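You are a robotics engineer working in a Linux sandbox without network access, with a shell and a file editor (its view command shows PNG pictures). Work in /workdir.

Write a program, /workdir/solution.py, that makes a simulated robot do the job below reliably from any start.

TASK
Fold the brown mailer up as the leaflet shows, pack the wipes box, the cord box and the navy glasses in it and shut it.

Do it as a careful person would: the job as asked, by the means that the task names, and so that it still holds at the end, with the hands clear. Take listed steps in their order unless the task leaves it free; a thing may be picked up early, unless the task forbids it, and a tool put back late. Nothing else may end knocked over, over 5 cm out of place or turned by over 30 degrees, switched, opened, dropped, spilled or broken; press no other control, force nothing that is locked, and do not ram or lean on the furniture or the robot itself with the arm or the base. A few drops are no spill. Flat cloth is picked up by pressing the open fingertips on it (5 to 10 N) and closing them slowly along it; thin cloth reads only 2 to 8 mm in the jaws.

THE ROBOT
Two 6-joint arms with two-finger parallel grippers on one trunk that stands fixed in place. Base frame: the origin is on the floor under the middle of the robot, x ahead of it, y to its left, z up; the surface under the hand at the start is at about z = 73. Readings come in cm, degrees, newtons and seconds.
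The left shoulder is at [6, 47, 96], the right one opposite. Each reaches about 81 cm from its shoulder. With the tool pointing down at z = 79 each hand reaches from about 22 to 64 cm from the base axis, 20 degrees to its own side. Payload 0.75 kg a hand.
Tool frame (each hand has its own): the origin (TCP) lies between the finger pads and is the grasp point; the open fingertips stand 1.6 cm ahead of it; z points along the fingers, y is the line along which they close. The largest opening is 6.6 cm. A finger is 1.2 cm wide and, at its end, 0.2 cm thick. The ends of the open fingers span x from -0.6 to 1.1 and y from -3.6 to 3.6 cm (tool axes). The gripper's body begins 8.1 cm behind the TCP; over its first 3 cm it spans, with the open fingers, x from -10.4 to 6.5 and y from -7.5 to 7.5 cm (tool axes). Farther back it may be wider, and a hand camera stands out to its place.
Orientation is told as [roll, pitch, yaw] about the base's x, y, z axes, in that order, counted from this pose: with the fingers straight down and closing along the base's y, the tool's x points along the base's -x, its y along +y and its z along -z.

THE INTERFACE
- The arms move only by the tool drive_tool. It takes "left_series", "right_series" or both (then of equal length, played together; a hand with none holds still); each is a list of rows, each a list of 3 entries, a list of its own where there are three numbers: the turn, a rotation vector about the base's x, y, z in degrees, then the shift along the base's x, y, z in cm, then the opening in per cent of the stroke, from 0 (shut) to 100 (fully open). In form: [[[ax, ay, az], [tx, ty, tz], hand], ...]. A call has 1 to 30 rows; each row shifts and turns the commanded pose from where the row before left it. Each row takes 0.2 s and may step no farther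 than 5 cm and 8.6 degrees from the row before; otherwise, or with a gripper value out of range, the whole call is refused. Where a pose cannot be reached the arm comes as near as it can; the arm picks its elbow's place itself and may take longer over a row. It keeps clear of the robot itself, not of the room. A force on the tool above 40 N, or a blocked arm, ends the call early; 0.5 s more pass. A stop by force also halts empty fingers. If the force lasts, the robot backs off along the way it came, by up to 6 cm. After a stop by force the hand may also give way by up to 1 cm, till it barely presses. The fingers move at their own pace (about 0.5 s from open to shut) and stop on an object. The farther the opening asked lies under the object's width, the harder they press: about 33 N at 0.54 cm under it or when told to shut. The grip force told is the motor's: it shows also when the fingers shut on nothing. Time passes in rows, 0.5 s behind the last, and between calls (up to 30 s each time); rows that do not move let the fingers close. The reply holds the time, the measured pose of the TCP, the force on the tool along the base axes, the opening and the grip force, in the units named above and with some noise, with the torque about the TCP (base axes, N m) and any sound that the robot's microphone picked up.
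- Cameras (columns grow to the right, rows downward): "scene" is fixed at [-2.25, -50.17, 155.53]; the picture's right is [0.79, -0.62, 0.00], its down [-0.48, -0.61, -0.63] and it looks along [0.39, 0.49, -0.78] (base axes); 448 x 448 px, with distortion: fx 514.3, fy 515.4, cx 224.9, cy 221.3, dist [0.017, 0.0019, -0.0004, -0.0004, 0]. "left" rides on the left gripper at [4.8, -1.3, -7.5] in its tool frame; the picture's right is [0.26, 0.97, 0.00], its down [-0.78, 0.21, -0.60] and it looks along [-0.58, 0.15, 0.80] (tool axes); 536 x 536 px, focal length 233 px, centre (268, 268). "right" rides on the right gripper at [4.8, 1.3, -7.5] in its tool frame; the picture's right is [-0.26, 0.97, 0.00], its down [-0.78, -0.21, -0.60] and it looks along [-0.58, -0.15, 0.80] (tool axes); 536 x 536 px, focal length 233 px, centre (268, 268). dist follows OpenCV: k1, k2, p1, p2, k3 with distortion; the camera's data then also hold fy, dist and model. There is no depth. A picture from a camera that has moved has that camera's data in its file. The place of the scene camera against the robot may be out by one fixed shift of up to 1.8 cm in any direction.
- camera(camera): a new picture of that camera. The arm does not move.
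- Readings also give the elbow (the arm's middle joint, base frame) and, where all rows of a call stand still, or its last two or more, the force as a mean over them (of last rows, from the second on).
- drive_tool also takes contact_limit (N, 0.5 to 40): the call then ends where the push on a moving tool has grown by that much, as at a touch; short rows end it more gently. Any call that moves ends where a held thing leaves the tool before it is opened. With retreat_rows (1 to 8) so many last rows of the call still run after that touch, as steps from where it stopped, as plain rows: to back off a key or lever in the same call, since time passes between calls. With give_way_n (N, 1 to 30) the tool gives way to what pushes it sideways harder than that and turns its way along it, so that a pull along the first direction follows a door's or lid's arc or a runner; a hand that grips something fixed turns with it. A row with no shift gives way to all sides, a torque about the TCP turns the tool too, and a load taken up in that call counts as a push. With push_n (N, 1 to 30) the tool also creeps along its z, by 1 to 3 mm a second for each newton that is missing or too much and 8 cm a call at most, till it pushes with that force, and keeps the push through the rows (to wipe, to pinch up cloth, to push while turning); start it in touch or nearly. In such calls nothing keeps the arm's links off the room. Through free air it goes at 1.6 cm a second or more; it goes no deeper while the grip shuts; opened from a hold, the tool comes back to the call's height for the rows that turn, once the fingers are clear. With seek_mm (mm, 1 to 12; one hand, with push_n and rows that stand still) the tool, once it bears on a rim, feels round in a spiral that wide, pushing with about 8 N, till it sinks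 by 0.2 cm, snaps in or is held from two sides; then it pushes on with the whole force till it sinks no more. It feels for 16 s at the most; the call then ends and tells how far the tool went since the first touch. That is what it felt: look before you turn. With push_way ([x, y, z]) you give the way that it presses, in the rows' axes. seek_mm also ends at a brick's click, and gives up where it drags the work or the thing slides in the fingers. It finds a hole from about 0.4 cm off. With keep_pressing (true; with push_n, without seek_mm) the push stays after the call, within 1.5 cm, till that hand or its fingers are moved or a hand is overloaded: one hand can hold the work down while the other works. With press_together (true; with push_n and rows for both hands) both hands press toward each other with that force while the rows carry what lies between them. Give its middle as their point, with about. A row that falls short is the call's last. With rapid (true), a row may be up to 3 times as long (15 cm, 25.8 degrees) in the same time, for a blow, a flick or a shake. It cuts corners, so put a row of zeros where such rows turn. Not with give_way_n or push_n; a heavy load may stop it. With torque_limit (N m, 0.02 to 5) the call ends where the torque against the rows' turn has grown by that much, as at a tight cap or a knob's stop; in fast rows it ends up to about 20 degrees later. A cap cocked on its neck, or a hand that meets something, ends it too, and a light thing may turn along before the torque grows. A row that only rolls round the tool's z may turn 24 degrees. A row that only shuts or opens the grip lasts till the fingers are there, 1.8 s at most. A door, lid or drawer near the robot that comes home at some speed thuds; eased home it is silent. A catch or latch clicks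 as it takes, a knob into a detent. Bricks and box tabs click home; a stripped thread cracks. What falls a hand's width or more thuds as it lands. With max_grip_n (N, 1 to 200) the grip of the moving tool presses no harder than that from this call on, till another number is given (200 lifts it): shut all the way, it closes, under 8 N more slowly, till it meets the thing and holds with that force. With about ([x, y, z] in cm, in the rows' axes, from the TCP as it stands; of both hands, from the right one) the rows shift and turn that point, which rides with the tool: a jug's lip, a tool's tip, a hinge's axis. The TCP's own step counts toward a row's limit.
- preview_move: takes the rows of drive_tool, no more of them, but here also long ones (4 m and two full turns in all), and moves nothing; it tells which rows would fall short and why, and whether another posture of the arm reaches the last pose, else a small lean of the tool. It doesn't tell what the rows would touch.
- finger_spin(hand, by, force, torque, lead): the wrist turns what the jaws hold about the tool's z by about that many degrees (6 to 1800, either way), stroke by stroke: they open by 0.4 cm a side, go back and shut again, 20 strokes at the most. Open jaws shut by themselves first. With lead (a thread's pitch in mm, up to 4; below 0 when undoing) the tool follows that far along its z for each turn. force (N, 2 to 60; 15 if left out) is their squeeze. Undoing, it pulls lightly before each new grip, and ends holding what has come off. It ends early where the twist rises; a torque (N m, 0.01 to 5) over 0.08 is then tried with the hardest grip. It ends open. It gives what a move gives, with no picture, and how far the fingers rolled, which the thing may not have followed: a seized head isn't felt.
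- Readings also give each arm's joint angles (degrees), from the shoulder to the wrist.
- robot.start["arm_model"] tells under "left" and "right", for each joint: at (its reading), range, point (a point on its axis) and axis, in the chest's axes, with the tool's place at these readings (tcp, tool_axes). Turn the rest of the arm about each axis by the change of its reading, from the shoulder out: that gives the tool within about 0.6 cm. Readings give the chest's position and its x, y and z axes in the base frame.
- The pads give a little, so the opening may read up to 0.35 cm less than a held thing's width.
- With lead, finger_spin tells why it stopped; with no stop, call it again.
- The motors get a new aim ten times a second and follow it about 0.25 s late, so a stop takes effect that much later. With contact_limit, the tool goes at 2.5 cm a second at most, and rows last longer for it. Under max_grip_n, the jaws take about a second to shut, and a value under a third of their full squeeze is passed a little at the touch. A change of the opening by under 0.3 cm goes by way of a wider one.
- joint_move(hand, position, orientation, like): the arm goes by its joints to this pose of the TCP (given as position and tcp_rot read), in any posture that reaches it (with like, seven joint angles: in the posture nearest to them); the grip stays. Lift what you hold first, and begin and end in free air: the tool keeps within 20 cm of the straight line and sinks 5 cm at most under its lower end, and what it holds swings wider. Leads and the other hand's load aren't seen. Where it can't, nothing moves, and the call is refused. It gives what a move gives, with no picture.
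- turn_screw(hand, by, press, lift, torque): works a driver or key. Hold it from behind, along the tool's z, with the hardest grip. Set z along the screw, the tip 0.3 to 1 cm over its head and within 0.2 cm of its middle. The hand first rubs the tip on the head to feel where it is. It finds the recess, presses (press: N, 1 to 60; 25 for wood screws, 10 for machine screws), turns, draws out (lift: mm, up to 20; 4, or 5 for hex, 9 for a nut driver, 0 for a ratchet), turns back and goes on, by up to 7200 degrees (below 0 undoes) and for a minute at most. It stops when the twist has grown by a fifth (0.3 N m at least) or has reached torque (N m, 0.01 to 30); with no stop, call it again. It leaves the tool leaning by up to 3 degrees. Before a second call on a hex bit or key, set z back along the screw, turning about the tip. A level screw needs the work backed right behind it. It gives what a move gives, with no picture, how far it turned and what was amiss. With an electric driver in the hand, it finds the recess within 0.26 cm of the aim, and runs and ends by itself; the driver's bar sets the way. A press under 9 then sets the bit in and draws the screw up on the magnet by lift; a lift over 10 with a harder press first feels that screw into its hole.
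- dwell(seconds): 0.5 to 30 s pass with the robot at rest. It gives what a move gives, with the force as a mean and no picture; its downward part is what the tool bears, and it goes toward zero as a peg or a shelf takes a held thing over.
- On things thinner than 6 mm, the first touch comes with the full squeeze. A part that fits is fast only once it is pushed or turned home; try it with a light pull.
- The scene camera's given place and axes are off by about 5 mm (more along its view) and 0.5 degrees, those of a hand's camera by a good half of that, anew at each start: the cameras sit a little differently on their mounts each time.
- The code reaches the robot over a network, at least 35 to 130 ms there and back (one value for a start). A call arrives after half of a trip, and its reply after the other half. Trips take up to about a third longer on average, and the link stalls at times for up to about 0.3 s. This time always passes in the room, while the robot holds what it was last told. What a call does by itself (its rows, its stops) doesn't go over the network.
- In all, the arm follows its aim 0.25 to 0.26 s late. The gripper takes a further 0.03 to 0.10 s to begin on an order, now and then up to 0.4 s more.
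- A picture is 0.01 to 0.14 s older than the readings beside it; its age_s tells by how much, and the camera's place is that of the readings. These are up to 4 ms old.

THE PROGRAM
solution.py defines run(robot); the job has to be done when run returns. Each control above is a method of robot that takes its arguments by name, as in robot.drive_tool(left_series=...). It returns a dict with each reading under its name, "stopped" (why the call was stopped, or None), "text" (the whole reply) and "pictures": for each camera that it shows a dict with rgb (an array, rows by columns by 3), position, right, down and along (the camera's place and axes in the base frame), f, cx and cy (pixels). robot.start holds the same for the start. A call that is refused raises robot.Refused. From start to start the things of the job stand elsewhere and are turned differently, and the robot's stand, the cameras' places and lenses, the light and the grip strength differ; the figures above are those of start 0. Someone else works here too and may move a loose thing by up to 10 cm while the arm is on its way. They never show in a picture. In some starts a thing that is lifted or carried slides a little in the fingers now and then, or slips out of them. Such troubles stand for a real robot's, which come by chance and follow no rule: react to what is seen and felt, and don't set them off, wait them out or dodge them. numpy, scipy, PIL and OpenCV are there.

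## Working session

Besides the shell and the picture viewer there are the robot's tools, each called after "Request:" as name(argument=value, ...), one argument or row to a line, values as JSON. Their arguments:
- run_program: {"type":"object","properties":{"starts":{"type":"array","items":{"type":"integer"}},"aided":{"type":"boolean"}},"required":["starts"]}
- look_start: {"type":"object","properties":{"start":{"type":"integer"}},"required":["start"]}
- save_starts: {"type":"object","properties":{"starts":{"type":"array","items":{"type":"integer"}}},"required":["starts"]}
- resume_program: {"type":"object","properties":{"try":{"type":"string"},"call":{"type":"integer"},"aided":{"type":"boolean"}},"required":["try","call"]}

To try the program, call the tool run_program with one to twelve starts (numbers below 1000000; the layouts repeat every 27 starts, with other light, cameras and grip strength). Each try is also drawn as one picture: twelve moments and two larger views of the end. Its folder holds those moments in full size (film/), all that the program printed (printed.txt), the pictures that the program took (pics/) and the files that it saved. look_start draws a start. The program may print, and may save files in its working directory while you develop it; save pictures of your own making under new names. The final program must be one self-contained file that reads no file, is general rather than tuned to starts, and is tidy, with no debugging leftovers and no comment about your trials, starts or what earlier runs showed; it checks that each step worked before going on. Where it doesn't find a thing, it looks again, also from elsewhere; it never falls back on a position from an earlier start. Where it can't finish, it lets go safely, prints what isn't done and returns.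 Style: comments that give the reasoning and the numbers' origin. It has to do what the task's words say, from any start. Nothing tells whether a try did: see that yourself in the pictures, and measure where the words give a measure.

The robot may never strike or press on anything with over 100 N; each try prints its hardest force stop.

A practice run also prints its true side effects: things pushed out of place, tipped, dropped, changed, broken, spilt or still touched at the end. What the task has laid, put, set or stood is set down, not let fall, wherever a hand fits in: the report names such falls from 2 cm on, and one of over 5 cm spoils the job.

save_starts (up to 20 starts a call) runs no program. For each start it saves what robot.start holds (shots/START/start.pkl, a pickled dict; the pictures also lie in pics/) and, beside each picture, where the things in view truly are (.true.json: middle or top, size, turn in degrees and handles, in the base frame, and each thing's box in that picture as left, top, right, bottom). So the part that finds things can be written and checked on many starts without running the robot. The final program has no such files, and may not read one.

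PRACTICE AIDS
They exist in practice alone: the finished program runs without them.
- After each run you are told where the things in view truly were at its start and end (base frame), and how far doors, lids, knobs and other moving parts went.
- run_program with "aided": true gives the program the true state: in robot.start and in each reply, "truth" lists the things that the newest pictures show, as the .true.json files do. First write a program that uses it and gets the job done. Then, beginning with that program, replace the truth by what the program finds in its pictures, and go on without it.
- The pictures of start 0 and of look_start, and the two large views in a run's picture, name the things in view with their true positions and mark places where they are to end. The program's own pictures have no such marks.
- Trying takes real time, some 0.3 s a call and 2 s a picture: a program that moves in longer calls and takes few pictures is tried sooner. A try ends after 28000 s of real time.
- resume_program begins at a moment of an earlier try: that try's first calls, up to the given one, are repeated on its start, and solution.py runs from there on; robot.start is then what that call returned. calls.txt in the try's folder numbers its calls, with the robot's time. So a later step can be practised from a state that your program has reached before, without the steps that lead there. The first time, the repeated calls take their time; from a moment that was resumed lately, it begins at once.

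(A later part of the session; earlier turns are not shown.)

```bash
cd /workdir && sed -n 1,420p src/d_job.py
```

```text
# ---------------------------------------------------------------- the job

CORNER = 0.55       # half the width of a fingertip


def backed(pose, distance):
    """The pose drawn back along the fingers, with no force."""
    return pose._replace(tip=pose.tip - pose.axes[:, 2] * distance, push=np.zeros(3))


def raised(pose, height):
    return pose._replace(tip=pose.tip + Z * height, push=np.zeros(3))


def lowest_spot(axes, gap):
    """The corner of the fingertips that meets a level surface first."""
    return vec(-CORNER * np.tanh(30 * axes[2, 0]), -gap / 2 * np.tanh(30 * axes[2, 1]), 0)


def deck_distance(points):
    """The robot's deck ends at x = 17.6 and has its top at z = 83.3."""
    return np.maximum(points[:, 0] - 17.6, points[:, 2] - 83.3).min()


class Job:
    def __init__(self, robot):
        self.rig = Rig(robot)
        self.arms = self.rig.arms
        self.mailer = None

    # ------------------------------------------------------------ getting about

    def rest_pose(self, side):
        return self.mailer.pose(side, (-2, 21, 15), aim(-85, 60, -120), STROKE)

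    def travel(self, targets, leave=8.0, approach=8.0, within=0.12):
        """Bring hands to poses in free air: back along the fingers, round the outside, and in."""
        paths = {}
        for side, target in targets.items():
            here = self.arms[side].goal
            first, last = backed(here, leave), backed(target, approach)
            middle = self.arms[side].between(first, last, 0.5)
            if np.linalg.norm(turn_of(first.axes @ last.axes.T)) > 35:
                middle = middle._replace(tip=self.mailer.pose(side, (-2, 22, 13), last.axes).tip)
            paths[side] = [backed(here, 0), first, middle, last, target]
        if not self.rig.place(paths, within=within, pace=4.0):
            raise Trouble("an arm was stopped on its way")

    def go(self, paths, **options):
        if not self.rig.move(paths, **options):
            raise Trouble("an arm was stopped on its way")

    def hold_down(self, side, point, axes=aim(-90, 58, 180), gap=0.0, force=22.0):
        """Press the blank on the table with both fingertips."""
        pose = self.mailer.pose(side, (*point, CARD), axes, gap, spot=lowest_spot(axes, gap))
        self.travel({side: raised(pose, 0.8)}, within=0.2)
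        self.rig.move({side: [pose, pose._replace(push=-force * Z)]}, pace=0.5)

    # ------------------------------------------------------------ folding

    def drag(self, target):
        """Slide the blank under two pressed fingertips."""
        def pressing(mailer, side):
            return mailer.pose(side, (along, 12, CARD + 0.2), aim(-90, 68, 180))

        start = self.mailer
        along = 8.0 if start.angles["back"] < 5 else 1.0
        self.travel({side: raised(pressing(start, side), 1) for side in SIDES}, leave=0, within=0.3)
        paths = {}
        for side in SIDES:
            poses = [pressing(Mailer(*(start.centre + (target.centre - start.centre) * share)[:2],
                                     start.yaw + (target.yaw - start.yaw) * share), side)
                     for share in np.linspace(0, 1, 5)]
            way = poses[-1].tip - poses[-2].tip
            pull = 4.0 * way / (np.linalg.norm(way) + 0.05)
            paths[side] = [poses[0], poses[0]._replace(push=-10 * Z),
                           *(pose._replace(push=pull - 10 * Z) for pose in poses[1:]),
                           poses[-1]._replace(push=-10 * Z), raised(poses[-1], 1)]
        self.rig.move(paths, pace=0.7, free=True)
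        self.mailer = target.folded(start.angles)

    def prise(self, side, crease, edge, inward, axes, angle, force):
        """Lift an edge that lies flat on the table, by the friction of a fingertip pushed against it.

        The hand turns half as far as the panel, or the edge would roll off the fingertip.
        """
        def at(point, push=(0, 0, 0), lift=0.0):
            fold, half = (Mailer(0, 0, 0, {crease: lift * share}) for share in (1, 0.5))
            return self.mailer.pose(side, fold.point(crease, *point), half.frames()[crease][0] @ axes, STROKE,
                                    fold.frames()[crease][0] @ push, (CORNER, STROKE / 2, 0))

        arm = self.arms[side]
        start = vec(*edge, 0) - inward * 0.5
        self.travel({side: at(start + Z)}, approach=4)
        self.go({side: [at(start), at(start, -3 * Z)]}, pace=0.4)
        rep('touch', side)
        edge = vec(*edge, (arm.pose().tip - at(start).tip)[2])
        # The fingertip sticks on the table at first. Eased slowly, it slides to the edge before it rises.
        easing = [at(edge, force * inward + up * Z) for up in np.linspace(-8, 2.5, 12)]
        rising = [at(edge, force * inward + 2.5 * Z, lift) for lift in (*np.arange(0.5, 4, 0.5), *np.linspace(5, angle, 6))]
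        self.go({side: easing + rising}, pace=0.4)
        rep('up', side)
        self.go({side: [at(edge, lift=angle), at(edge - 2 * inward, lift=angle)]}, pace=1.0, free=True)
        rep('off')

    def peg(self, side, back, front=0.0, depth=2.0):
        """The shut fingers behind the side edge of the tuck flap, with the back wall at an angle.

        With `front`, the blank is also tipped up about the front wall's crease.
        """
        pivot = vec(-HALF_DEPTH, 0, CARD / 2)
        bent = self.mailer.folded({"back": back})
        point = pivot + rot_y(-front) @ (bent.point("lid", 23.4, 8.1, -1.2) - pivot)
        slope = back + front
        axes = aim(np.interp(slope, (10, 60), (-74, -85)), np.interp(slope, (0, 15, 100, 130), (42, 27, 27, 35)))
        pose = bent.pose(side, point, axes, spot=(0, 0, -2.0))
        pose = raised(pose, max(0.0, TABLE + 0.55 - pose.tip[2]))
        return pose._replace(tip=pose.tip + unit(pose.axes[:, 2] * (1, 1, 0)) * (depth - 2.0))

    def lift_lid(self, side=LEFT):
        self.hold_down(-side, (10, -1))
        self.look()
        self.prise(side, "lid", (20.4, 9.9), rot_z(22) @ -X, rot_z(22) @ rot_y(5) @ aim(-90, 55), 44, 11)

    def raise_back(self, side=LEFT):
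        self.hold_down(-side, (-1.5, 3))
        self.look()
        angle = self.mailer.angles["back"]
        self.travel({side: self.peg(side, angle - 2, depth=-0.5)}, leave=3, approach=3)
        self.go({side: [self.peg(side, a, depth=2.4) for a in (angle - 2, angle + 6, angle + 15)]}, pace=0.7)
        rep('peg15', side)
        self.go({side: [self.peg(side, a, depth=2.4) for a in (30, 45, 60, 75)]}, pace=1.5)
        rep('peg', side)
        self.go({side: [self.peg(side, a) for a in (60, 45, 24)] + [self.peg(side, 24, depth=-2)]}, pace=2.0, free=True)
        rep('peg off')

    def tip_blank(self, side=LEFT):
        self.hold_down(-side, (-7.0, 0.5))
        self.look()
        angle = self.mailer.angles["back"]
        self.travel({side: self.peg(side, angle - 5, depth=-2)}, leave=3, approach=3)
        way = [(angle - 5, 0), (50, 5), (65, 12), (65, 25), (65, 40)]
        self.go({side: [self.peg(side, *angles) for angles in way]}, pace=1.5)
        rep('tipped', *SIDES)
        self.go({side: [self.peg(side, *angles) for angles in ((50, 30), (angle - 8, 12), (angle - 8, 12, -3))]},
                pace=2.0, free=True)
        rep('off')

    def raise_front(self, side=LEFT):
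        self.hold_down(-side, (2.5, 1.5))
        self.look()
        mailer, angle = self.mailer, self.mailer.angles["front"]

        def hook(angle, force=0.0, clear=0.0):
            radius, depth = (WALL, np.interp(angle, (25, 90), (min(1.2, start - 0.3), 1.2))) if angle < 105 else (5, 0)
            edge = mailer.folded({"front": angle}).point("front", -HALF_DEPTH - radius, 5.5, 0)
            return mailer.pose(side, edge - clear * X, rot_y(-4 - 0.15 * angle) @ aim(-90, 75, 180), STROKE,
                               force * unit((1, 0, np.interp(angle, (20, 90, 135), (0.4, 0, -1.5)))),
                               (-CORNER, STROKE / 2 + 0.1, -depth))

        start = WALL * sin(angle)
        self.travel({side: hook(angle, clear=0.8)}, approach=4)
        self.go({side: [hook(angle, 5), hook(35, 7), hook(50, 6)]}, pace=0.5)
        self.go({side: [hook(65, 5), hook(80, 4), hook(95, 4), hook(115, 4), hook(135, 4)]}, pace=0.8, rest=2)
        rep('135', side)
        self.go({side: [hook(110), hook(85), hook(62, clear=0.8)]}, pace=1.5, free=True)
        rep('off')
        self.go({side: [hook(80, 2), hook(95, 4), hook(115, 4), hook(135, 4), hook(137, 20)]}, pace=0.8, rest=8)
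        rep('135 hard', side)
        self.go({side: [hook(135), hook(110), hook(85), hook(62, clear=0.8), raised(hook(62, clear=0.8), 3)]}, pace=1.5, free=True)
        rep('off')

    def crease_back(self, side=LEFT):
        self.hold_down(-side, (0, 17.5), aim(-90, 45), STROKE)
        self.look()
        angle = self.mailer.angles["back"]
        self.travel({side: self.peg(side, angle - 5, depth=-2)}, leave=3, approach=3)
        self.go({side: [self.peg(side, a) for a in (angle - 5, 55, 70, 85, 100, 115, 130, 140)]}, pace=1.5)
        rep('140', *SIDES)
        self.go({side: [*(self.peg(side, a) for a in (130, 115, 100, 85, 70)), self.peg(side, 68, depth=-4)]},
                pace=2.5, free=True)
        rep('off')

    def press_back(self, side=LEFT):
        self.look()
        mailer = self.mailer

        def press(angle, force=0.0, clear=0.0):
            v, heading, dip, roll = (np.interp(angle, (75, 100, 120, 140), row) for row in (
                (7.6, 6.8, 5.5, 5.5), (-110, -114, -122, -135), (32, 38, 48, 58), (0, 0, -6, -12)))
            axes = aim(heading, dip, roll)
            return mailer.pose(side, mailer.folded({"back": angle}).point("back", 10.6, v, -0.25) + clear * X, axes,
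                               push=force * unit((-1, 0, np.interp(angle, (90, 135, 160), (0, -1.5, -3)))))

        def behind_lid(angle, depth=2.0, clear=0.0):
            point = mailer.folded({"back": 158, "lid": angle}).point("lid", 23.4, 8.1, 1.5 + clear)
            return mailer.pose(-side, point, aim(-94, 27), spot=(0, 0, -depth))

        self.travel({side: press(64, clear=1.8)}, leave=3, approach=7, within=0.3)
        self.go({side: [press(75, 1, 0.8), press(100, 2), press(120, 3), press(135, 5), press(146, 14), press(160, 21)]},
                pace=0.8, rest=2)
        rep('160', side)
        self.travel({-side: behind_lid(-14, -1, 0.8)}, approach=5, within=0.3)
        self.go({-side: [behind_lid(-14, 2, 0.8), behind_lid(-35), behind_lid(-54)]}, pace=1.5)
        rep('lid', *SIDES)
        self.go({-side: [behind_lid(-35), behind_lid(-14, 2, 0.8), behind_lid(-14, -6, 0.8)]}, pace=2.5, free=True)
        rep('lid off', side)
        self.go({side: [press(150, 4), press(135, 2), press(120, 1), press(100), press(78, clear=1.2)]}, pace=1.2, free=True)
        rep('off', side)

    def fold_ear(self, side, end):
        name = ("back ear" if end > 0 else "front ear", LEFT)
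        mailer = self.mailer

        def sweep(angle, radius, force=0.0):
            axes = (aim(np.interp(angle, (-30, 0, 90), (-100, -92, -75)), 40, -90) if end > 0 else
                    aim(-92, 48, -128))
            bent = mailer.folded({name: angle})
            point = bent.point(name, end * (HALF_DEPTH + 2.2), EAR_CREASE + radius, -0.4)
            inside = bent.point(name, end * (HALF_DEPTH + 2.2), EAR_CREASE + radius, 0.6)
            return mailer.pose(side, point, axes, push=force * (inside - point))

        angle = mailer.angles[name[0], side]
        start = sweep(angle - 5, 3.8)
        self.travel({side: start._replace(tip=start.tip + mailer.axes @ vec(1.8 * end, 0, 0))}, approach=6, within=0.3)
        self.go({side: [sweep(a, 3.5, 2.5) for a in np.linspace(angle + 15, 90, 6)]}, pace=0.7)
        rep('90', side)
        self.go({side: [sweep(115, 3.2, 2.5), sweep(140, 3.0, 2.5), sweep(160, 3.0, 2.5)]}, pace=0.7)
        rep('160', side)
        self.go({side: [sweep(130, 3.0), sweep(95, 3.0), sweep(55, 3.2)]}, pace=1.0, free=True)
        rep('off')

    def hold_base(self, side):
        self.hold_down(side, (-0.3, 3.2), rot_x(-22) @ aim(0, 78, 180))

    def fold_ears(self, side):
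        self.travel({side: self.rest_pose(side)}, approach=0, within=2)
        self.hold_base(-side)
        for end in (1, -1):
            self.look('scene', NAME[side])
            self.fold_ear(side, end)

    def right_wall(self, side, end):
        name = "back" if end > 0 else "front"
        mailer = self.mailer

        def push(angle, force=0.0, clear=0.0):
            point = mailer.folded({name: angle}).point(name, end * (HALF_DEPTH + 3.6), EAR_CREASE, -0.9 - clear)
            return mailer.pose(side, point, aim(-90, 31, -20), push=-end * force * X, spot=(0, 0, -1.5))

        self.travel({side: push(mailer.angles[name], clear=1.0)}, approach=5, within=0.3)
        self.go({side: [push(mailer.angles[name]), push(96, 3)]}, pace=0.5, rest=1)
        rep('pushed', side)
        self.go({side: [push(84, clear=0.8)]}, pace=0.8, free=True)
        rep('off')

    def raise_side(self, side, scoop=True):
        mailer = self.mailer
        outer, top, inner = (("outer", LEFT), ("top", LEFT), ("inner", LEFT))

        def under(angles, push, radius=1.3, clear=0.0, lean=42):
            point = mailer.folded(dict(zip((outer, top, inner), angles))).point(inner, -0.5, 16.82 + radius, -clear)
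            return mailer.pose(side, point, rot_x(-lean) @ aim(0, 90), STROKE, (0, *push), (0, STROKE / 2, 0))

        def out(pose, v, z):
            return pose._replace(tip=pose.tip + mailer.axes @ vec(0, v * side, z))

        first = under((0, 0, 8), (0, 0), 5.6, 0.6, 30)
        if scoop:
            self.rig.place({side: [out(first, 1.5, 1), out(first, 1.5, 0)]})
            self.go({side: [first, under((8, 0, 14), (0, 1), 4.2, 1.1, 38), under((20, 0, 20), (-0.5, 2), 2.8, 1.1)]}, pace=1.0)
        self.go({side: [under((38, 5, 15), (-1, 1.5), 1.5, 0.1), under((62, 8, 15), (-1.5, 1)), under((88, 10, 16), (-2, 0))]}, pace=1.0)
        self.go({side: [under((93, 35, 22), (-3, -4)), under((92, 65, 28), (-1, -8), lean=34)]}, pace=0.4)
        rep('65', side)
        last = under((40, 30, 14), (0, 0), clear=0.6)
        self.go({side: [under((85, 45, 16), (0, 0), lean=34), under((62, 35, 14), (0, 0)), last, out(last, 6, 1)]}, pace=2.0, free=True)
        rep('off', side)

    def astride(self, side, inside, outside, height, force=0.0, lean=0.0, dip=72.0):
        """One fingertip on either side of a side wall, each given by its v."""
        gap = (outside - inside) / cos(lean)
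        return self.mailer.pose(side, (0.4 - 0.25 * height, inside, height), rot_x(-lean) @ aim(0, dip, 180),
                                gap, -force * Z, (0, gap / 2, 0))

    def roll_side(self, side):
        def behind(angles, clear=0.0):
            bent = self.mailer.folded(dict(zip(strip(LEFT), angles)))
            _, v, z = bent.point(("inner", LEFT), 0, 18.5, -clear)
            return self.astride(side, v, v + 3.8, z, lean=14, dip=82)

        foot, top, inner = (self.mailer.angles[name] for name in strip(side))
        self.travel({side: behind((foot, top, inner), 3.5)}, leave=3, approach=0, within=0.15)
        self.go({side: [behind((55, top, inner), 0.6), behind((65, top + 5, inner)), behind((86, top + 15, inner + 5))]}, pace=0.7)
        rep('50', side)
        self.go({side: [self.astride(side, 7.3, 11.1, 6.8, 4, 8), self.astride(side, 7.2, 11.0, 5.5, 4, 4)]}, pace=0.4)
        rep('5.5', side)
        self.go({side: [self.astride(side, 7.1, 10.8, 4.3, 2), self.astride(side, 7.1, 10.7, 1.3, 1)]}, pace=0.6)
        rep('1.3', side)
        outward = self.mailer.axes @ vec(0, 8 * side, 3)
        self.go({side: self.astride(side, 9.13, 9.83, 1.8)._replace(push=outward)}, pace=0.15, rest=3)
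        rep('pinched', side)
        self.go({side: [self.astride(side, 9.13, 9.83, z, 12) for z in (1.8, 0.6)]}, pace=0.3, rest=1)
        rep('slid', side)
        self.go({side: self.astride(side, 9.13, 9.83, 0.9)})
        self.go({side: self.astride(side, 7.8, 11.2, 0.9)}, rest=2)
        rep('open', side)
        self.go({side: self.astride(side, 7.8, 11.2, 8)}, free=True)

    def press_top(self, side):
        self.rig.place({side: self.astride(side, 9.35, 9.35, 8)}, rest=2)
        self.go({side: [self.astride(side, 9.35, 9.35, 6.8, force) for force in (0, 14)]}, pace=0.4, rest=2)
        rep('top', side)
        self.go({side: [self.astride(side, 9.35, 9.35, z) for z in (6.8, 8.5)]}, free=True)
        rep('off', side)

    # ------------------------------------------------------------ packing

    def room(self, side, poses):
        """The least clearance of a hand from the mailer and the robot's deck along a path."""
        arm, least = self.arms[side], np.inf
        for a, b in zip(poses, poses[1:]):
            count = int(max(np.linalg.norm(b.tip - a.tip) / 3, arm.swing(a, b) / 15)) + 1
            for k in range(1, count + 1):
                pose = arm.between(a, b, k / count)
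                points = hand_points(side, pose)
                least = min(least, self.mailer.distance(points), deck_distance(points), arm.slack(pose) / 2)
                if least < 0:
                    return least
        return least

    def route(self, side, start, end):
        """The way between two poses that keeps clear best: straight, or round the side of the lid."""
        arm, ways = self.arms[side], [[start, end]]
        for v, z in itertools.product((22, 30), (11, 16)):
            hub = self.mailer.pose(side, (-3, v, z), start.axes).tip
            ways.append([start, start._replace(tip=hub), end._replace(tip=hub), end])
            wide = [pose._replace(tip=pose.tip + side * Y * np.clip(side * (hub - pose.tip)[1], 0, 12)) for pose in (start, end)]
            ways.append([start, wide[0], arm.between(start, end, 0.5)._replace(tip=hub), wide[1], end])
        rooms = []
        for way in ways:
            rooms.append(self.room(side, way))
            if rooms[-1] > 2:
                break
        return ways[int(np.argmax(rooms))][1:]

    def grips(self, thing, place):
        """Ways to take a thing, best first: the hand, its pose, and its axes on the thing."""
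        found = []
        if thing is GLASSES:
            holds, points = [aim(0, 90, 0), aim(0, 90, 180)], [vec(-3.2, 0, 0.9), vec(3.2, 0, 0.9)]
        else:
            holds = [aim(heading, 70, roll) for heading in (0, 180) for roll in (0, 180)]
            points = [vec(0, 0, 0.55)]
        for side, hold, point in itertools.product(SIDES, holds, points):
            pose = Pose(place.foot + rot_z(place.yaw) @ point, rot_z(place.yaw) @ hold, STROKE)
            room = self.room(side, [raised(pose, 9), pose])
            if room > 0.7:
                effort = self.arms[side].swing(self.rest_pose(side), pose) / 200 - side * place.foot[1] / 20
                found.append((effort - min(room, 3), side, pose, hold))
        return [grip[1:] for grip in sorted(found, key=lambda grip: grip[0])]

    def pack(self, thing):
        place = self.find(thing)
        side, pose, hold = self.grips(thing, place)[0]
        arm = self.arms[side]
        self.rig.place({side: self.route(side, arm.goal, raised(pose, 6))}, pace=4, within=0.3)
        self.look(NAME[side])
        self.rig.place({side: raised(pose, 2.5)})
        self.rig.place({side: pose}, pace=1.0, within=0.25)
        rep('down', side)
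        self.go({side: pose._replace(gap=0.0)}, rest=5, max_grip_n=8)
        rep('grip', side)
        width = arm.opening
        self.rig.carrying = True
        self.go({side: raised(arm.goal, 7)}, pace=1.5)
        rep('up', side)
        self.look(NAME[side])
        mailer = self.mailer
        if thing is GLASSES:
            spots = [Place(mailer.centre + Z * (CARD + WIPES.size[2]), mailer.yaw + yaw) for yaw in (90, -90)]
        else:
            foot = mailer.centre + mailer.axes @ vec(0.3, 3.1 if thing is CORD else -3.1, CARD)
            spots = [Place(foot, mailer.yaw + (0 if hold[0, 2] > 0 else 180))]
        offset = (pose.tip - place.foot) @ rot_z(place.yaw)
        goal = max((Pose(spot.foot + rot_z(spot.yaw) @ offset, rot_z(spot.yaw) @ hold, 0.0) for spot in spots), key=arm.slack)
        if thing is GLASSES:
            goal = goal._replace(tip=goal.tip + mailer.axes @ vec(0.4, 0, 0.3), axes=turn(-8 * mailer.axes[:, 1]) @ goal.axes)
        over = goal._replace(tip=vec(*goal.tip[:2], TABLE + 9.5) - mailer.axes[:, 0] * 2)
        self.rig.place({side: self.route(side, arm.goal, over)}, within=0.5)
        self.rig.place({side: goal._replace(tip=vec(*goal.tip[:2], TABLE + 8.5))})
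        self.look('left', 'right')
        self.go({side: [raised(goal, 1), goal._replace(push=-2 * Z)]}, pace=0.8)
        rep('set', side)
        self.rig.carrying = False
        free = goal._replace(gap=width + 1.0)
        self.go({side: free}, rest=2, max_grip_n=200)
        self.go({side: [free._replace(tip=vec(*goal.tip[:2], TABLE + 8.5)), over._replace(gap=free.gap)]}, pace=1.5, free=True)
        self.look('left', 'right')
        rep('off', side)
        self.go({side: self.route(side, arm.goal, self.rest_pose(side))}, pace=4, free=True)

    # ------------------------------------------------------------ shutting

    def on_tuck(self, side, **angles):
        return self.mailer.folded(angles).on(side, "tuck", (25.0, 4.6), tool_axes(vec(-sin(12), -cos(12), 0), X))

    def on_wing(self, side, angle):
        return self.mailer.folded({("wing", LEFT): angle}).on(
            side, ("wing", LEFT), (15.7, 11.6), tool_axes(vec(-sin(55), -cos(55), 0), Y))

    def clip(self, side, angle, behind, out=0.0, radius=3.4, **angles):
        _, v, z = Mailer(0, 0, 0, {("wing", LEFT): angle}).point(("wing", LEFT), 0, WING_CREASE + radius, 0)
        return self.mailer.folded(angles).on(side, "lid", (16.6, v + out + 0.1, (z - behind) / 2),
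                                             tool_axes(vec(-sin(30), -cos(30), 0), X), z + behind)

    def pinch(self, side, pose):
        self.travel({side: pose._replace(gap=3.5)}, leave=0, approach=7, within=0.25)
        self.go({side: pose}, rest=2, max_grip_n=200)
```

```bash
cd /workdir && sed -n 420,500p src/d_job.py; cat dev/e36.py dev/e37.py dev/wrap.py dev/x5.py; cat mk d p q
```

```text
        self.go({side: pose}, rest=2, max_grip_n=200)
        rep('pinch', side)

    def let_go(self, side):
        pose = self.arms[side].goal._replace(gap=3.0, push=np.zeros(3))
        self.go({side: pose}, rest=2)
        self.go({side: backed(pose, 7)}, free=True)
        rep('let go')

    def crease_tuck(self, side=RIGHT):
        self.pinch(-side, self.on_wing(-side, self.mailer.angles["wing", -side]))
        self.pinch(side, self.on_tuck(side))
        self.go({side: [self.on_tuck(side, tuck=angle) for angle in np.linspace(self.mailer.angles["tuck"], 118, 8)]})
        rep('tuck', side)
        self.go({side: [self.on_tuck(side, tuck=angle) for angle in (100, 85, 70, 56)]})
        self.mailer = self.mailer.folded({"tuck": 56})
        rep('56')

    def fold_wing(self, side):
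        self.go({side: [self.on_wing(side, angle) for angle in (20, 40, 60, 80, 96, 80, 62, 48)]})
        self.let_go(side)
        self.rig.place({side: [self.clip(side, 43, 1.5, out) for out in (4, 1)]}, within=0.2)
        self.go({side: [self.clip(side, angle, 1.5) for angle in (50, 70, 90, 105)]}, pace=0.5)
        rep('105', side)
        self.go({side: [self.clip(side, angle, 0.0) for angle in (125, 145, 160, 168)]}, pace=0.3)
        self.go({side: self.clip(side, 170, 0.0)._replace(gap=0.0)}, rest=6, max_grip_n=12)
        rep('clip', side)

    def unclip(self, side):
        self.go({side: [self.clip(side, *stage) for stage in (
            (160, 0.1, 0, 3.4), (140, 0.3, 0, 4.4), (110, 0.5, 0, 5.8), (90, 0.6, 1, 5.8), (90, 0.6, 7, 5.8))]}, pace=0.7, free=True)
        self.mailer = self.mailer.folded({("wing", side): 92})
        rep('off')

    def lower_lid(self, side):
        way = (*np.linspace(self.mailer.angles["lid"], 58, 6), 46, 35, 24)
        self.go({side: [self.clip(side, 170, 0.0, lid=angle)._replace(gap=0.0, push=-2 * Z) for angle in way[:6]]})
        rep('58', side)
        self.go({side: [self.clip(side, 170, 0.0, lid=angle)._replace(gap=0.0, push=-2 * Z) for angle in way[6:]]})
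        rep('24', side)
        self.mailer = self.mailer.folded({"lid": 24})

    def hold_wall(self, side):
        axes = aim(-90, 38)
        pose = self.mailer.pose(side, (-1.7, 9.55, 6.6), axes, 4.6, spot=lowest_spot(axes, 0))
        self.travel({side: raised(pose, 0.8)}, leave=0, approach=4)
        self.go({side: [pose, pose._replace(push=-18 * Z)]}, pace=0.5)
        rep('held', side)

    def enter_tuck(self, side=RIGHT):
        self.hold_wall(-side)
        mailer = self.mailer

        def ridge(tuck, lid, gap=6.0, pitch=0.0, force=0.0, clear=0.0):
            near = mailer.folded({"tuck": tuck, "lid": lid}).point("tuck", TUCK_CREASE + 3.4, 1.0, -clear)
            push = force * vec(-cos(lid + tuck), 0, -sin(lid + tuck) - 0.3)
            return mailer.pose(side, near, rot_y(-pitch) @ aim(-90, 62), gap, push, (0, -gap / 2, 0))

        tuck, lid = mailer.angles["tuck"], mailer.angles["lid"]
        self.travel({side: ridge(tuck, lid, clear=1.0)}, leave=0, approach=2, within=0.2)
        self.go({side: [ridge(tuck, lid), ridge(tuck + 15, 42, force=1.5), ridge(95, 46, force=3), ridge(112, 48, force=4)]}, pace=0.4, rest=1, max_grip_n=200)
        rep('112', side)
        self.go({side: [ridge(118, 54, 4.6, 14, 4), ridge(118, 60, 4.3, 5, 3), ridge(116, 66, 4.3, -3, 3)]}, pace=0.3, turn_pace=3, rest=1)
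        rep('entered', side)

        def on_lid(lid, force):
            point = mailer.folded({"lid": lid}).point("lid", TUCK_CREASE - 4.2, 1.0, 0)
            return mailer.pose(side, point, rot_y(np.interp(lid, (68, 85), (0, 12))) @ aim(-90, 62), 6.0, -force * Z, (0, 3.0, 0))
        self.go({side: [on_lid(68, 3), on_lid(76, 4)]}, pace=0.5, rest=1)
        rep('76', side)
        self.go({-side: backed(self.arms[-side].goal, 5)}, pace=1, free=True)
        self.go({side: [on_lid(85, 5), on_lid(91, 8)]}, pace=0.5, rest=2)
        rep('shut', side)
        self.go({side: [raised(on_lid(91, 0), 6)]}, pace=1, free=True)
        rep('off')
def main(robot):
    self=job=setup5(robot); job.look()
    job.crease_tuck(); job.fold_wing(1); job.unclip(1); job.pinch(1,job.on_tuck(1)); job.let_go(-1); job.pinch(-1,job.on_wing(-1,0)); job.fold_wing(-1)
    job.let_go(1); job.lower_lid(-1); job.unclip(-1)
    job.look('left','right','scene'); rep(show(job.mailer))
    if min(job.mailer.angles['wing',k] for k in SIDES)<84: return
    if job.mailer.angles['lid']>12: job.enter_tuck(); job.look('left','right','scene'); rep(show(job.mailer))
def main(robot):
    self=job=setup5(robot); job.look(); job.mailer.angles['back']=91
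    job.enter_tuck(); job.look('left','right','scene'); rep(show(job.mailer)); robot.dwell(seconds=10); rep('end')

# ================= dev only =================
import pickle, base64, zlib, traceback
np.set_printoptions(precision=2,suppress=True,linewidth=200)
class Spy:
    def __init__(s,robot,n0=0):
        s.r=robot; s.start=robot.start; s.Refused=robot.Refused; s.n=n0; s.log=[dict(robot.start,kind='start',n=n0)]; s.seen={}; s.note(robot.start); s.rig=None; s.job=None; s.states={}
    def note(s,r):
        s.cur={}
        for q in r.get('truth') or []: s.seen[q['name']]=q; s.cur[q['name']]=q
    def __getattr__(s,name):
        f=getattr(s.r,name)
        def g(**kw):
            r=f(**kw); s.n+=1; d=dict(r,kind=name,n=s.n); s.note(r)
            if s.rig: d['goal']={k:tuple(a.goal) for k,a in s.rig.arms.items()}
            s.log.append(d)
            if name!='camera':
                ex=[l[:170] for l in r['text'].split('\n') if not l.startswith(('left_','right_','chest','time_s')) and 'joints allow' not in l and 'stops so far' not in l]
                if ex: print('  #',s.n,ex)
            return r
        return g
    def save(s): pickle.dump(s.log,open('log.pkl','wb')); pickle.dump(s.states,open('states.pkl','wb'))
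    def tr(s):
        o=''
        q=s.cur.get('brown mailer')
        if q: o+=f" | M{q['centre']} {q['yaw']+90:.0f} t{q['tilt']}"
        for n,q in sorted(s.cur.items()):
            if 'now' in q and 'mailer' in n and abs(q['now'])>0.9: o+=f" {''.join(w[0] for w in n.split()[2:])}={q['now']:.0f}"
        return o
SPY=None; FRAME=[np.zeros(3),np.eye(3)]
def snap():
    j=SPY.job
    if j: SPY.states[SPY.n]=pickle.dumps(({k:a.__dict__ for k,a in j.arms.items()},j.mailer.__dict__ if j.mailer else None,{k:v for k,v in j.__dict__.items() if isinstance(v,(int,float,str,list,set))}))
def restore(j):
    SPY.job=j
    if 'STATE' not in globals(): return False
    A,M,O=pickle.loads(zlib.decompress(base64.b64decode(STATE)))
    for k in A: j.arms[k].__dict__.update(A[k]); j.arms[k].goal=Pose(*j.arms[k].goal)
    if M: j.mailer=Mailer(0,0,0); j.mailer.__dict__.update(M); FRAME[:]=[j.mailer.centre,j.mailer.axes]
    j.__dict__.update(O); return True
Pose.__reduce__=lambda s:(tuple,(list(s),))
def rep(tag,*sides):
    snap()
    o=f'{SPY.n} {tag}:'; c,M=FRAME
    for k in sides:
        a=SPY.rig.arms[k]; p=a.pose()
        o+=f" {a.name[0]} p{(p.tip-c)@M} e{(p.tip-a.goal.tip)@M} F{(a.force@M).round()} g{a.opening}"
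    print(' '.join((o+SPY.tr()).split()))
def run(robot):
    global SPY
    SPY=Spy(robot,globals().get('N0',0))
    try: main(SPY)
    except Trouble as e: rep('ABORT '+str(e),1,-1)
    finally: SPY.save()
def DBG(rig,rows):
    k=next(iter(rows)); a=rig.arms[k]; p0=a.read_tcp.copy(); f0=a.force
    r=rig.robot.drive_tool(**{NAME[k]+'_series':[[[0,0,0],[0,0,0],min(100,a.opening/6.6*100)]]*3})
    print('after stop: moved',vec(*r[a.name+'_position'])-p0,f0,r[a.name+'_wrist_force'],r[NAME[-k]+'_wrist_force'])
def setup5(robot):
    job=Job(robot); rig=robot.rig=job.rig
    L,R=rig.arms[1],rig.arms[-1]
    L.miscount=vec(-.38,.65,-.62,2.07,-.43,-1.45); L.shift=vec(-.55,-.12,.1)
    R.miscount=vec(.68,.66,-.37,-1.47,-.2,1.12); R.shift=vec(.06,.12,.33)
    L.resume();R.resume(); restore(job)
    return job
def cam(*n):
    for c in n: SPY.camera(camera=c)
TN={'front':'front wall','back':'back wall','lid':'lid','tuck':'tuck flap'}
for s_ in SIDES: TN.update({(k,s_):NAME[s_]+' '+v for k,v in{'back ear':'back ear','front ear':'front ear','outer':'outer wall','top':'wall top','inner':'inner wall','wing':'lid wing'}.items()})
def true_mailer(T,old=None):
    ang=dict(old.angles) if old else {}
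    ang.update({k:T['brown mailer '+v]['now'] for k,v in TN.items() if 'brown mailer '+v in T})
    if 'brown mailer' not in T: return old.folded(ang)
    q=T['brown mailer']; yaw=wrap(q['yaw']+90); c=vec(*q['centre'][:2]); ys=[yaw]; cs=[c]
    for k in('front','back',('outer',1),('outer',-1)):
        t=T.get('brown mailer '+TN[k])
        if t:
            o=PANELS[k].out*PANELS[k].at; d=vec(*t['pivot'][:2])-c; cs.append(c+d-(rot_z(yaw)@o)[:2])
            if k[0]=='outer': ys.append(yaw+wrap(atan2(d[1],d[0])-atan2(o[1],o[0])-yaw))
    return Mailer(*np.mean(cs,0),np.mean(ys),ang)
def look(self,*cams):
    T=dict(SPY.cur)
    for c in cams: cam(c); T.update(SPY.cur)
    self.mailer=true_mailer(T,self.mailer); FRAME[:]=[self.mailer.centre,self.mailer.axes]
Job.look=look
def need(job,k,lo):
    job.look('left','right','scene'); snap(); print(SPY.n,'look',show(job.mailer))
    if job.mailer.angles[k]<lo: raise Trouble(f'{k} only {job.mailer.angles[k]}')
def show(m): return f'M{m.centre[:2]} {m.yaw:.1f} '+' '.join(f"{n if isinstance(n,str) else ''.join(w[0] for w in n[0].split())+NAME[n[1]][0].upper()}={a:.0f}" for n,a in m.angles.items() if abs(a)>2)
def find(self,thing):
    q=SPY.seen[thing.name]; return Place(vec(*q['centre'][:2],73),q['yaw'])
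Job.find=find
#!/bin/bash
# mk eNN [RUN_START CALL]
cat src/[a-y]_*.py dev/wrap.py dev/x5.py dev/$1.py > solution.py
if [ -n "$2" ]; then python3 - "$2" "$3" >> solution.py <<'P'
import sys,pickle,glob,base64,zlib
r=(sys.argv[1]+'_*').split('_'); n=int(sys.argv[2])
S=pickle.load(open(glob.glob('runs/%03d_start%s/states.pkl'%(int(r[0]),r[1]))[0],'rb'))
print(f'N0={n}\nSTATE={base64.b64encode(zlib.compress(S[n]))!r}' if n in S else f'N0={n}')
if n not in S: print('NO STATE',sorted(S),file=sys.stderr)
P
fi
python3 -c "compile(open('solution.py').read(),'s','exec')"
#!/bin/bash
# dry run, only the tight places
python3 dev/dry.py "$1" | python3 -c "
import sys,re
last=None
for l in sys.stdin:
    if l.startswith('--') or 'Error' in l or 'File' in l: print(l.strip()); continue
    bad=[m[0] for m in re.finditer(r'[\w+-]+/[a-z ]+=(-?[\d.]+)',l) if float(m[1])<(${2:-0.5} if not m[0].startswith('fin') else -0.2)]+re.findall(r'. q\[[^]]*\]!!',l)+[m[0] for m in re.finditer(r'hands ([\d.]+) \S+',l) if float(m[1])<2]
    if bad and bad!=last: print(l.split(':')[0],*bad)
    last=bad
"
#!/bin/bash
cat $(ls -d runs/* | sort | tail -${2:-1} | sed 's/$/\/printed.txt/') | head -${1:-200} | cut -c1-${3:-210}
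#!/bin/bash
./p ${1:-60} | sed -E 's/ (lbe|lfe|rbe|rfe|liw|riw|low|row|lwt|rwt|beL|feL|oL|tL|iL|beR|feR|oR|tR|iR)=[0-9]+//g' | cut -c1-240
```

```bash
cd /workdir && cat dev/dry.py dev/chk.py dev/u.py
```

```text
# dry run of an experiment with a perfect robot; prints clearances.  python3 dev/dry.py "code"
exec(open('/workdir/dev/chk.py').read())
exec(open('/workdir/src/d_job.py').read())
class FakeRig:
    def __init__(s):
        s.arms={}
        for k in SIDES:
            a=s.arms[k]=Arm.__new__(Arm); a.side=k; a.name=NAME[k]; a.miscount=np.zeros(6); a.shift=np.zeros(3); a.force=np.zeros(3); a.opening=0
            a.pose=lambda a=a:a.goal
        s.heard=''
    def move(s,paths,**k):
        paths={k:[p] if isinstance(p,Pose) else p for k,p in paths.items()}
        for i in range(max(map(len,paths.values()))):
            for k,p in paths.items(): s.arms[k].goal=p[min(i,len(p)-1)]
            k=next(iter(paths)); chk(str((s.arms[k].goal.tip-job.mailer.centre).round(1)),job.mailer,{k:a.goal for k,a in s.arms.items()})
        return True
    place=move
def rep(t,*a): print('--',t)
job=Job.__new__(Job); job.rig=FakeRig(); job.arms=job.rig.arms; job.look=lambda *a,**k:None
EARS=lambda a:{(k,s):a for k in('back ear','front ear') for s in SIDES}
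SIDEW=lambda a:{(k,s):a for k in('outer','top','inner') for s in SIDES}
def start(m):
    job.mailer=m
    for k in SIDES: job.arms[k].goal=job.rest_pose(k)
exec(sys.argv[1])
import sys,glob,itertools
exec(''.join(open(f).read() for f in sorted(glob.glob('/workdir/src/[ab]_*.py'))))
from scipy.spatial import ConvexHull, cKDTree
np.set_printoptions(precision=1,suppress=True,linewidth=200)
def bx(x,y,z): return np.array(list(itertools.product(x,y,z)),float)
def parts(side,gap):
    o=gap/2; P={}
    for s in(1,-1):
        P['fin%+d'%s]=np.vstack([bx((-.55,.55),(s*o,s*(o+.2)),(1.6,)),bx((-1.7,1.6),(s*(o+.3),s*(o+2.1)),(-2.4,)),bx((-2.6,2.7),(s*(o+.6),s*(o+2.85)),(-5,)),bx((-2.8,2.7),(s*(o+.7),s*(o+2.85)),(-7.7,))])
    P['rail']=bx((-3,3),(-7.5,7.5),(-7.9,-12))
    P['block']=bx((-10.8,-5.5),(-2.1,2.1),(-9,-14.5)); P['stalk']=bx((-6,-3),(-1.5,1.5),(-11,-14))
    y=-1.3*side; P['cam']=bx((3,6.6),(y-.9,y+.9),(-7.1,-9.5)); P['wrist']=bx((-3.2,3),(-3,3),(-12,-22))
    return P
_c={}
def hull(V):
    Hh=ConvexHull(V); pts=[]
    for s in Hh.simplices:
        a,b,c=V[s]; n=int(max(np.linalg.norm(a-b),np.linalg.norm(a-c),np.linalg.norm(b-c))/.5)+1
        pts+=[a+(b-a)*i/n+(c-a)*j/n for i in range(n+1) for j in range(n+1-i)]
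    pts=np.array(pts); _,i=np.unique(np.round(pts/.3),axis=0,return_index=True)
    return np.vstack([V,pts[i]])
def cloud(side,pose):
    k=(side,round(pose.gap*2)/2)
    if k not in _c:
        P=parts(*k); c=[hull(v) for v in P.values()]
        _c[k]=np.vstack(c)-Z*TIP,np.concatenate([[n]*len(x) for n,x in zip(P,c)])
    pts,lab=_c[k]; lab=np.where(pts[:,2]>-1.5,'tip',lab); pts=pts@pose.axes.T+pose.tip
    q=solve_joints(side,pose.tip-pose.axes[:,2]*TIP,pose.axes)
    t,_,o,a=chain(side,q); e,w=o[2],o[3]; n1=a[1]; n2=np.cross(a[3],n1)
    fa=np.array([e+(w-e)*t+3.2*(n1*np.cos(k)+n2*np.sin(k)) for t in np.linspace(0,1.05,22) for k in np.arange(0,6.28,.52)])
    return np.vstack([pts,fa]),np.r_[lab,['fore']*len(fa)],q
def pdist(pts,m):
    out={}
    for n,(A_,o) in m.frames().items():
        l=(pts-o)@A_; O=PANELS[n].outline; E=np.roll(O,-1,0)-O; N=np.c_[E[:,1],-E[:,0]]/np.linalg.norm(E,axis=1)[:,None]
        d=((l[:,None,:2]-O)*N).sum(2).max(1); z=abs(l[:,2]-.15)-.15
        out[n]=np.where(z<.2,np.where(d<0,np.where(z<0,d,z),np.hypot(d,np.maximum(z,0))),np.hypot(np.maximum(d,0),z))
    return out
def chk(tag,m,poses,lim=1.2):
    C={s:cloud(s,p) for s,p in poses.items()}; o=f'{tag}:'
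    for s,(pts,lab,q) in C.items():
        o+=f' [{NAME[s][0]} q{q.round().astype(int)}'+('!!' if ((q<JOINT_LOW+2)|(q>JOINT_HIGH-2)).any() or q[4]<14 else '')
        D=pdist(pts,m); D['table']=pts[:,2]-73
        d=np.c_[pts[:,0]-17.6,np.maximum(pts[:,2]-83.3,77.3-pts[:,2])]; D['slab']=np.linalg.norm(np.maximum(d,0),axis=1)+np.minimum(d.max(1),0)
        for n,d in D.items():
            for l in set(lab[d<lim])-{'tip'}: o+=f" {l}/{n if isinstance(n,str) else n[0]}={d[lab==l].min():.1f}" if not(l.startswith('fin') and d[lab==l].min()>.1) else ''
        o+=']'
    if len(C)==2:
        d,i=cKDTree(C[1][0]).query(C[-1][0]); j=d.argmin(); o+=f' hands {d[j]:.1f} {C[1][1][i[j]]}/{C[-1][1][j]}'
    print(' '.join(o.split()))
def clear(m,s,pose,skip=()):
    pts,lab,q=cloud(s,pose); k=~np.isin(lab,['tip','fin+1','fin-1']); pts=pts[k][::3]
    D=pdist(pts,m); d=np.c_[pts[:,0]-17.6,np.maximum(pts[:,2]-83.3,77.3-pts[:,2])]
    return min(min(v.min() for n,v in D.items() if n not in skip),(pts[:,2]-73).min(),(np.linalg.norm(np.maximum(d,0),axis=1)+np.minimum(d.max(1),0)).min()),q
def search(ways,hds,dips,rolls,side=1,top=8,skip=(),other=None):
    res=[]; tree=cKDTree(cloud(-side,other)[0]) if other else None
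    for o in itertools.product(hds,dips,rolls):
        worst=9; qs=[]
        for m,f in ways:
            p=f(aim(*o)); c,q=clear(m,side,p,skip); qs.append(q.round().astype(int))
            if tree: c=min(c,tree.query(cloud(side,p)[0][::5])[0].min())
            worst=min(worst,c,(q[4]-10)/5,((q-JOINT_LOW).min())/4,((JOINT_HIGH-q).min())/4)
            if worst<-.5: break
        if np.ptp(np.array(qs)[:,5])>150: worst=-1
        res.append((round(worst,1),o,qs[0],qs[-1]))
    for r in sorted(res,key=lambda r:-r[0])[:top]: print(*r)
import sys,glob,pickle,os
sys.path.insert(0,'/workdir/dev')
from lib1 import *
def rundir(run): return sorted(glob.glob('/workdir/runs/%03d_start%s'%(int(str(run).split('_')[0]),(str(run)+'_*').split('_')[1])))[0]
def load(run): return pickle.load(open(rundir(run)+'/log.pkl','rb'))
def proj(pic,P):
    Rc=np.array([pic['right'],pic['down'],pic['along']]); q=(np.asarray(P,float)-pic['position'])@Rc.T
    z=np.maximum(q[...,2],1e-3); x=q[...,0]/z;y=q[...,1]/z
    if 'dist' in pic:
        k1,k2,p1,p2,k3=pic['dist']; r=x*x+y*y; f=1+k1*r+k2*r*r+k3*r**3
        x,y=x*f+2*p1*x*y+p2*(r+2*x*x),y*f+p1*(r+2*y*y)+2*p2*x*y
    return np.stack([x*pic['f']+pic['cx'],y*pic.get('fy',pic['f'])+pic['cy']],-1)
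def rectify(pic,c,M,z=0.3,s=14,ur=(-15,31),vr=(-27,27)):
    u=np.arange(ur[1],ur[0],-1/s);v=np.arange(vr[1],vr[0],-1/s)
    U,V=np.meshgrid(u,v,indexing='ij'); P=np.stack([U,V,U*0+z],-1)@M.T+c
    uv=proj(pic,P).astype(np.float32)-0.5
    return cv2.remap(pic['rgb'],uv[...,0],uv[...,1],cv2.INTER_CUBIC)
def grid(ims,cols):
    ims=list(ims)
    while len(ims)%cols: ims.append(ims[0]*0)
    return np.vstack([np.hstack(ims[i:i+cols]) for i in range(0,len(ims),cols)])
def save(im,n='a'): Image.fromarray(np.ascontiguousarray(im)).save(f'/workdir/out/{n}.png')
```

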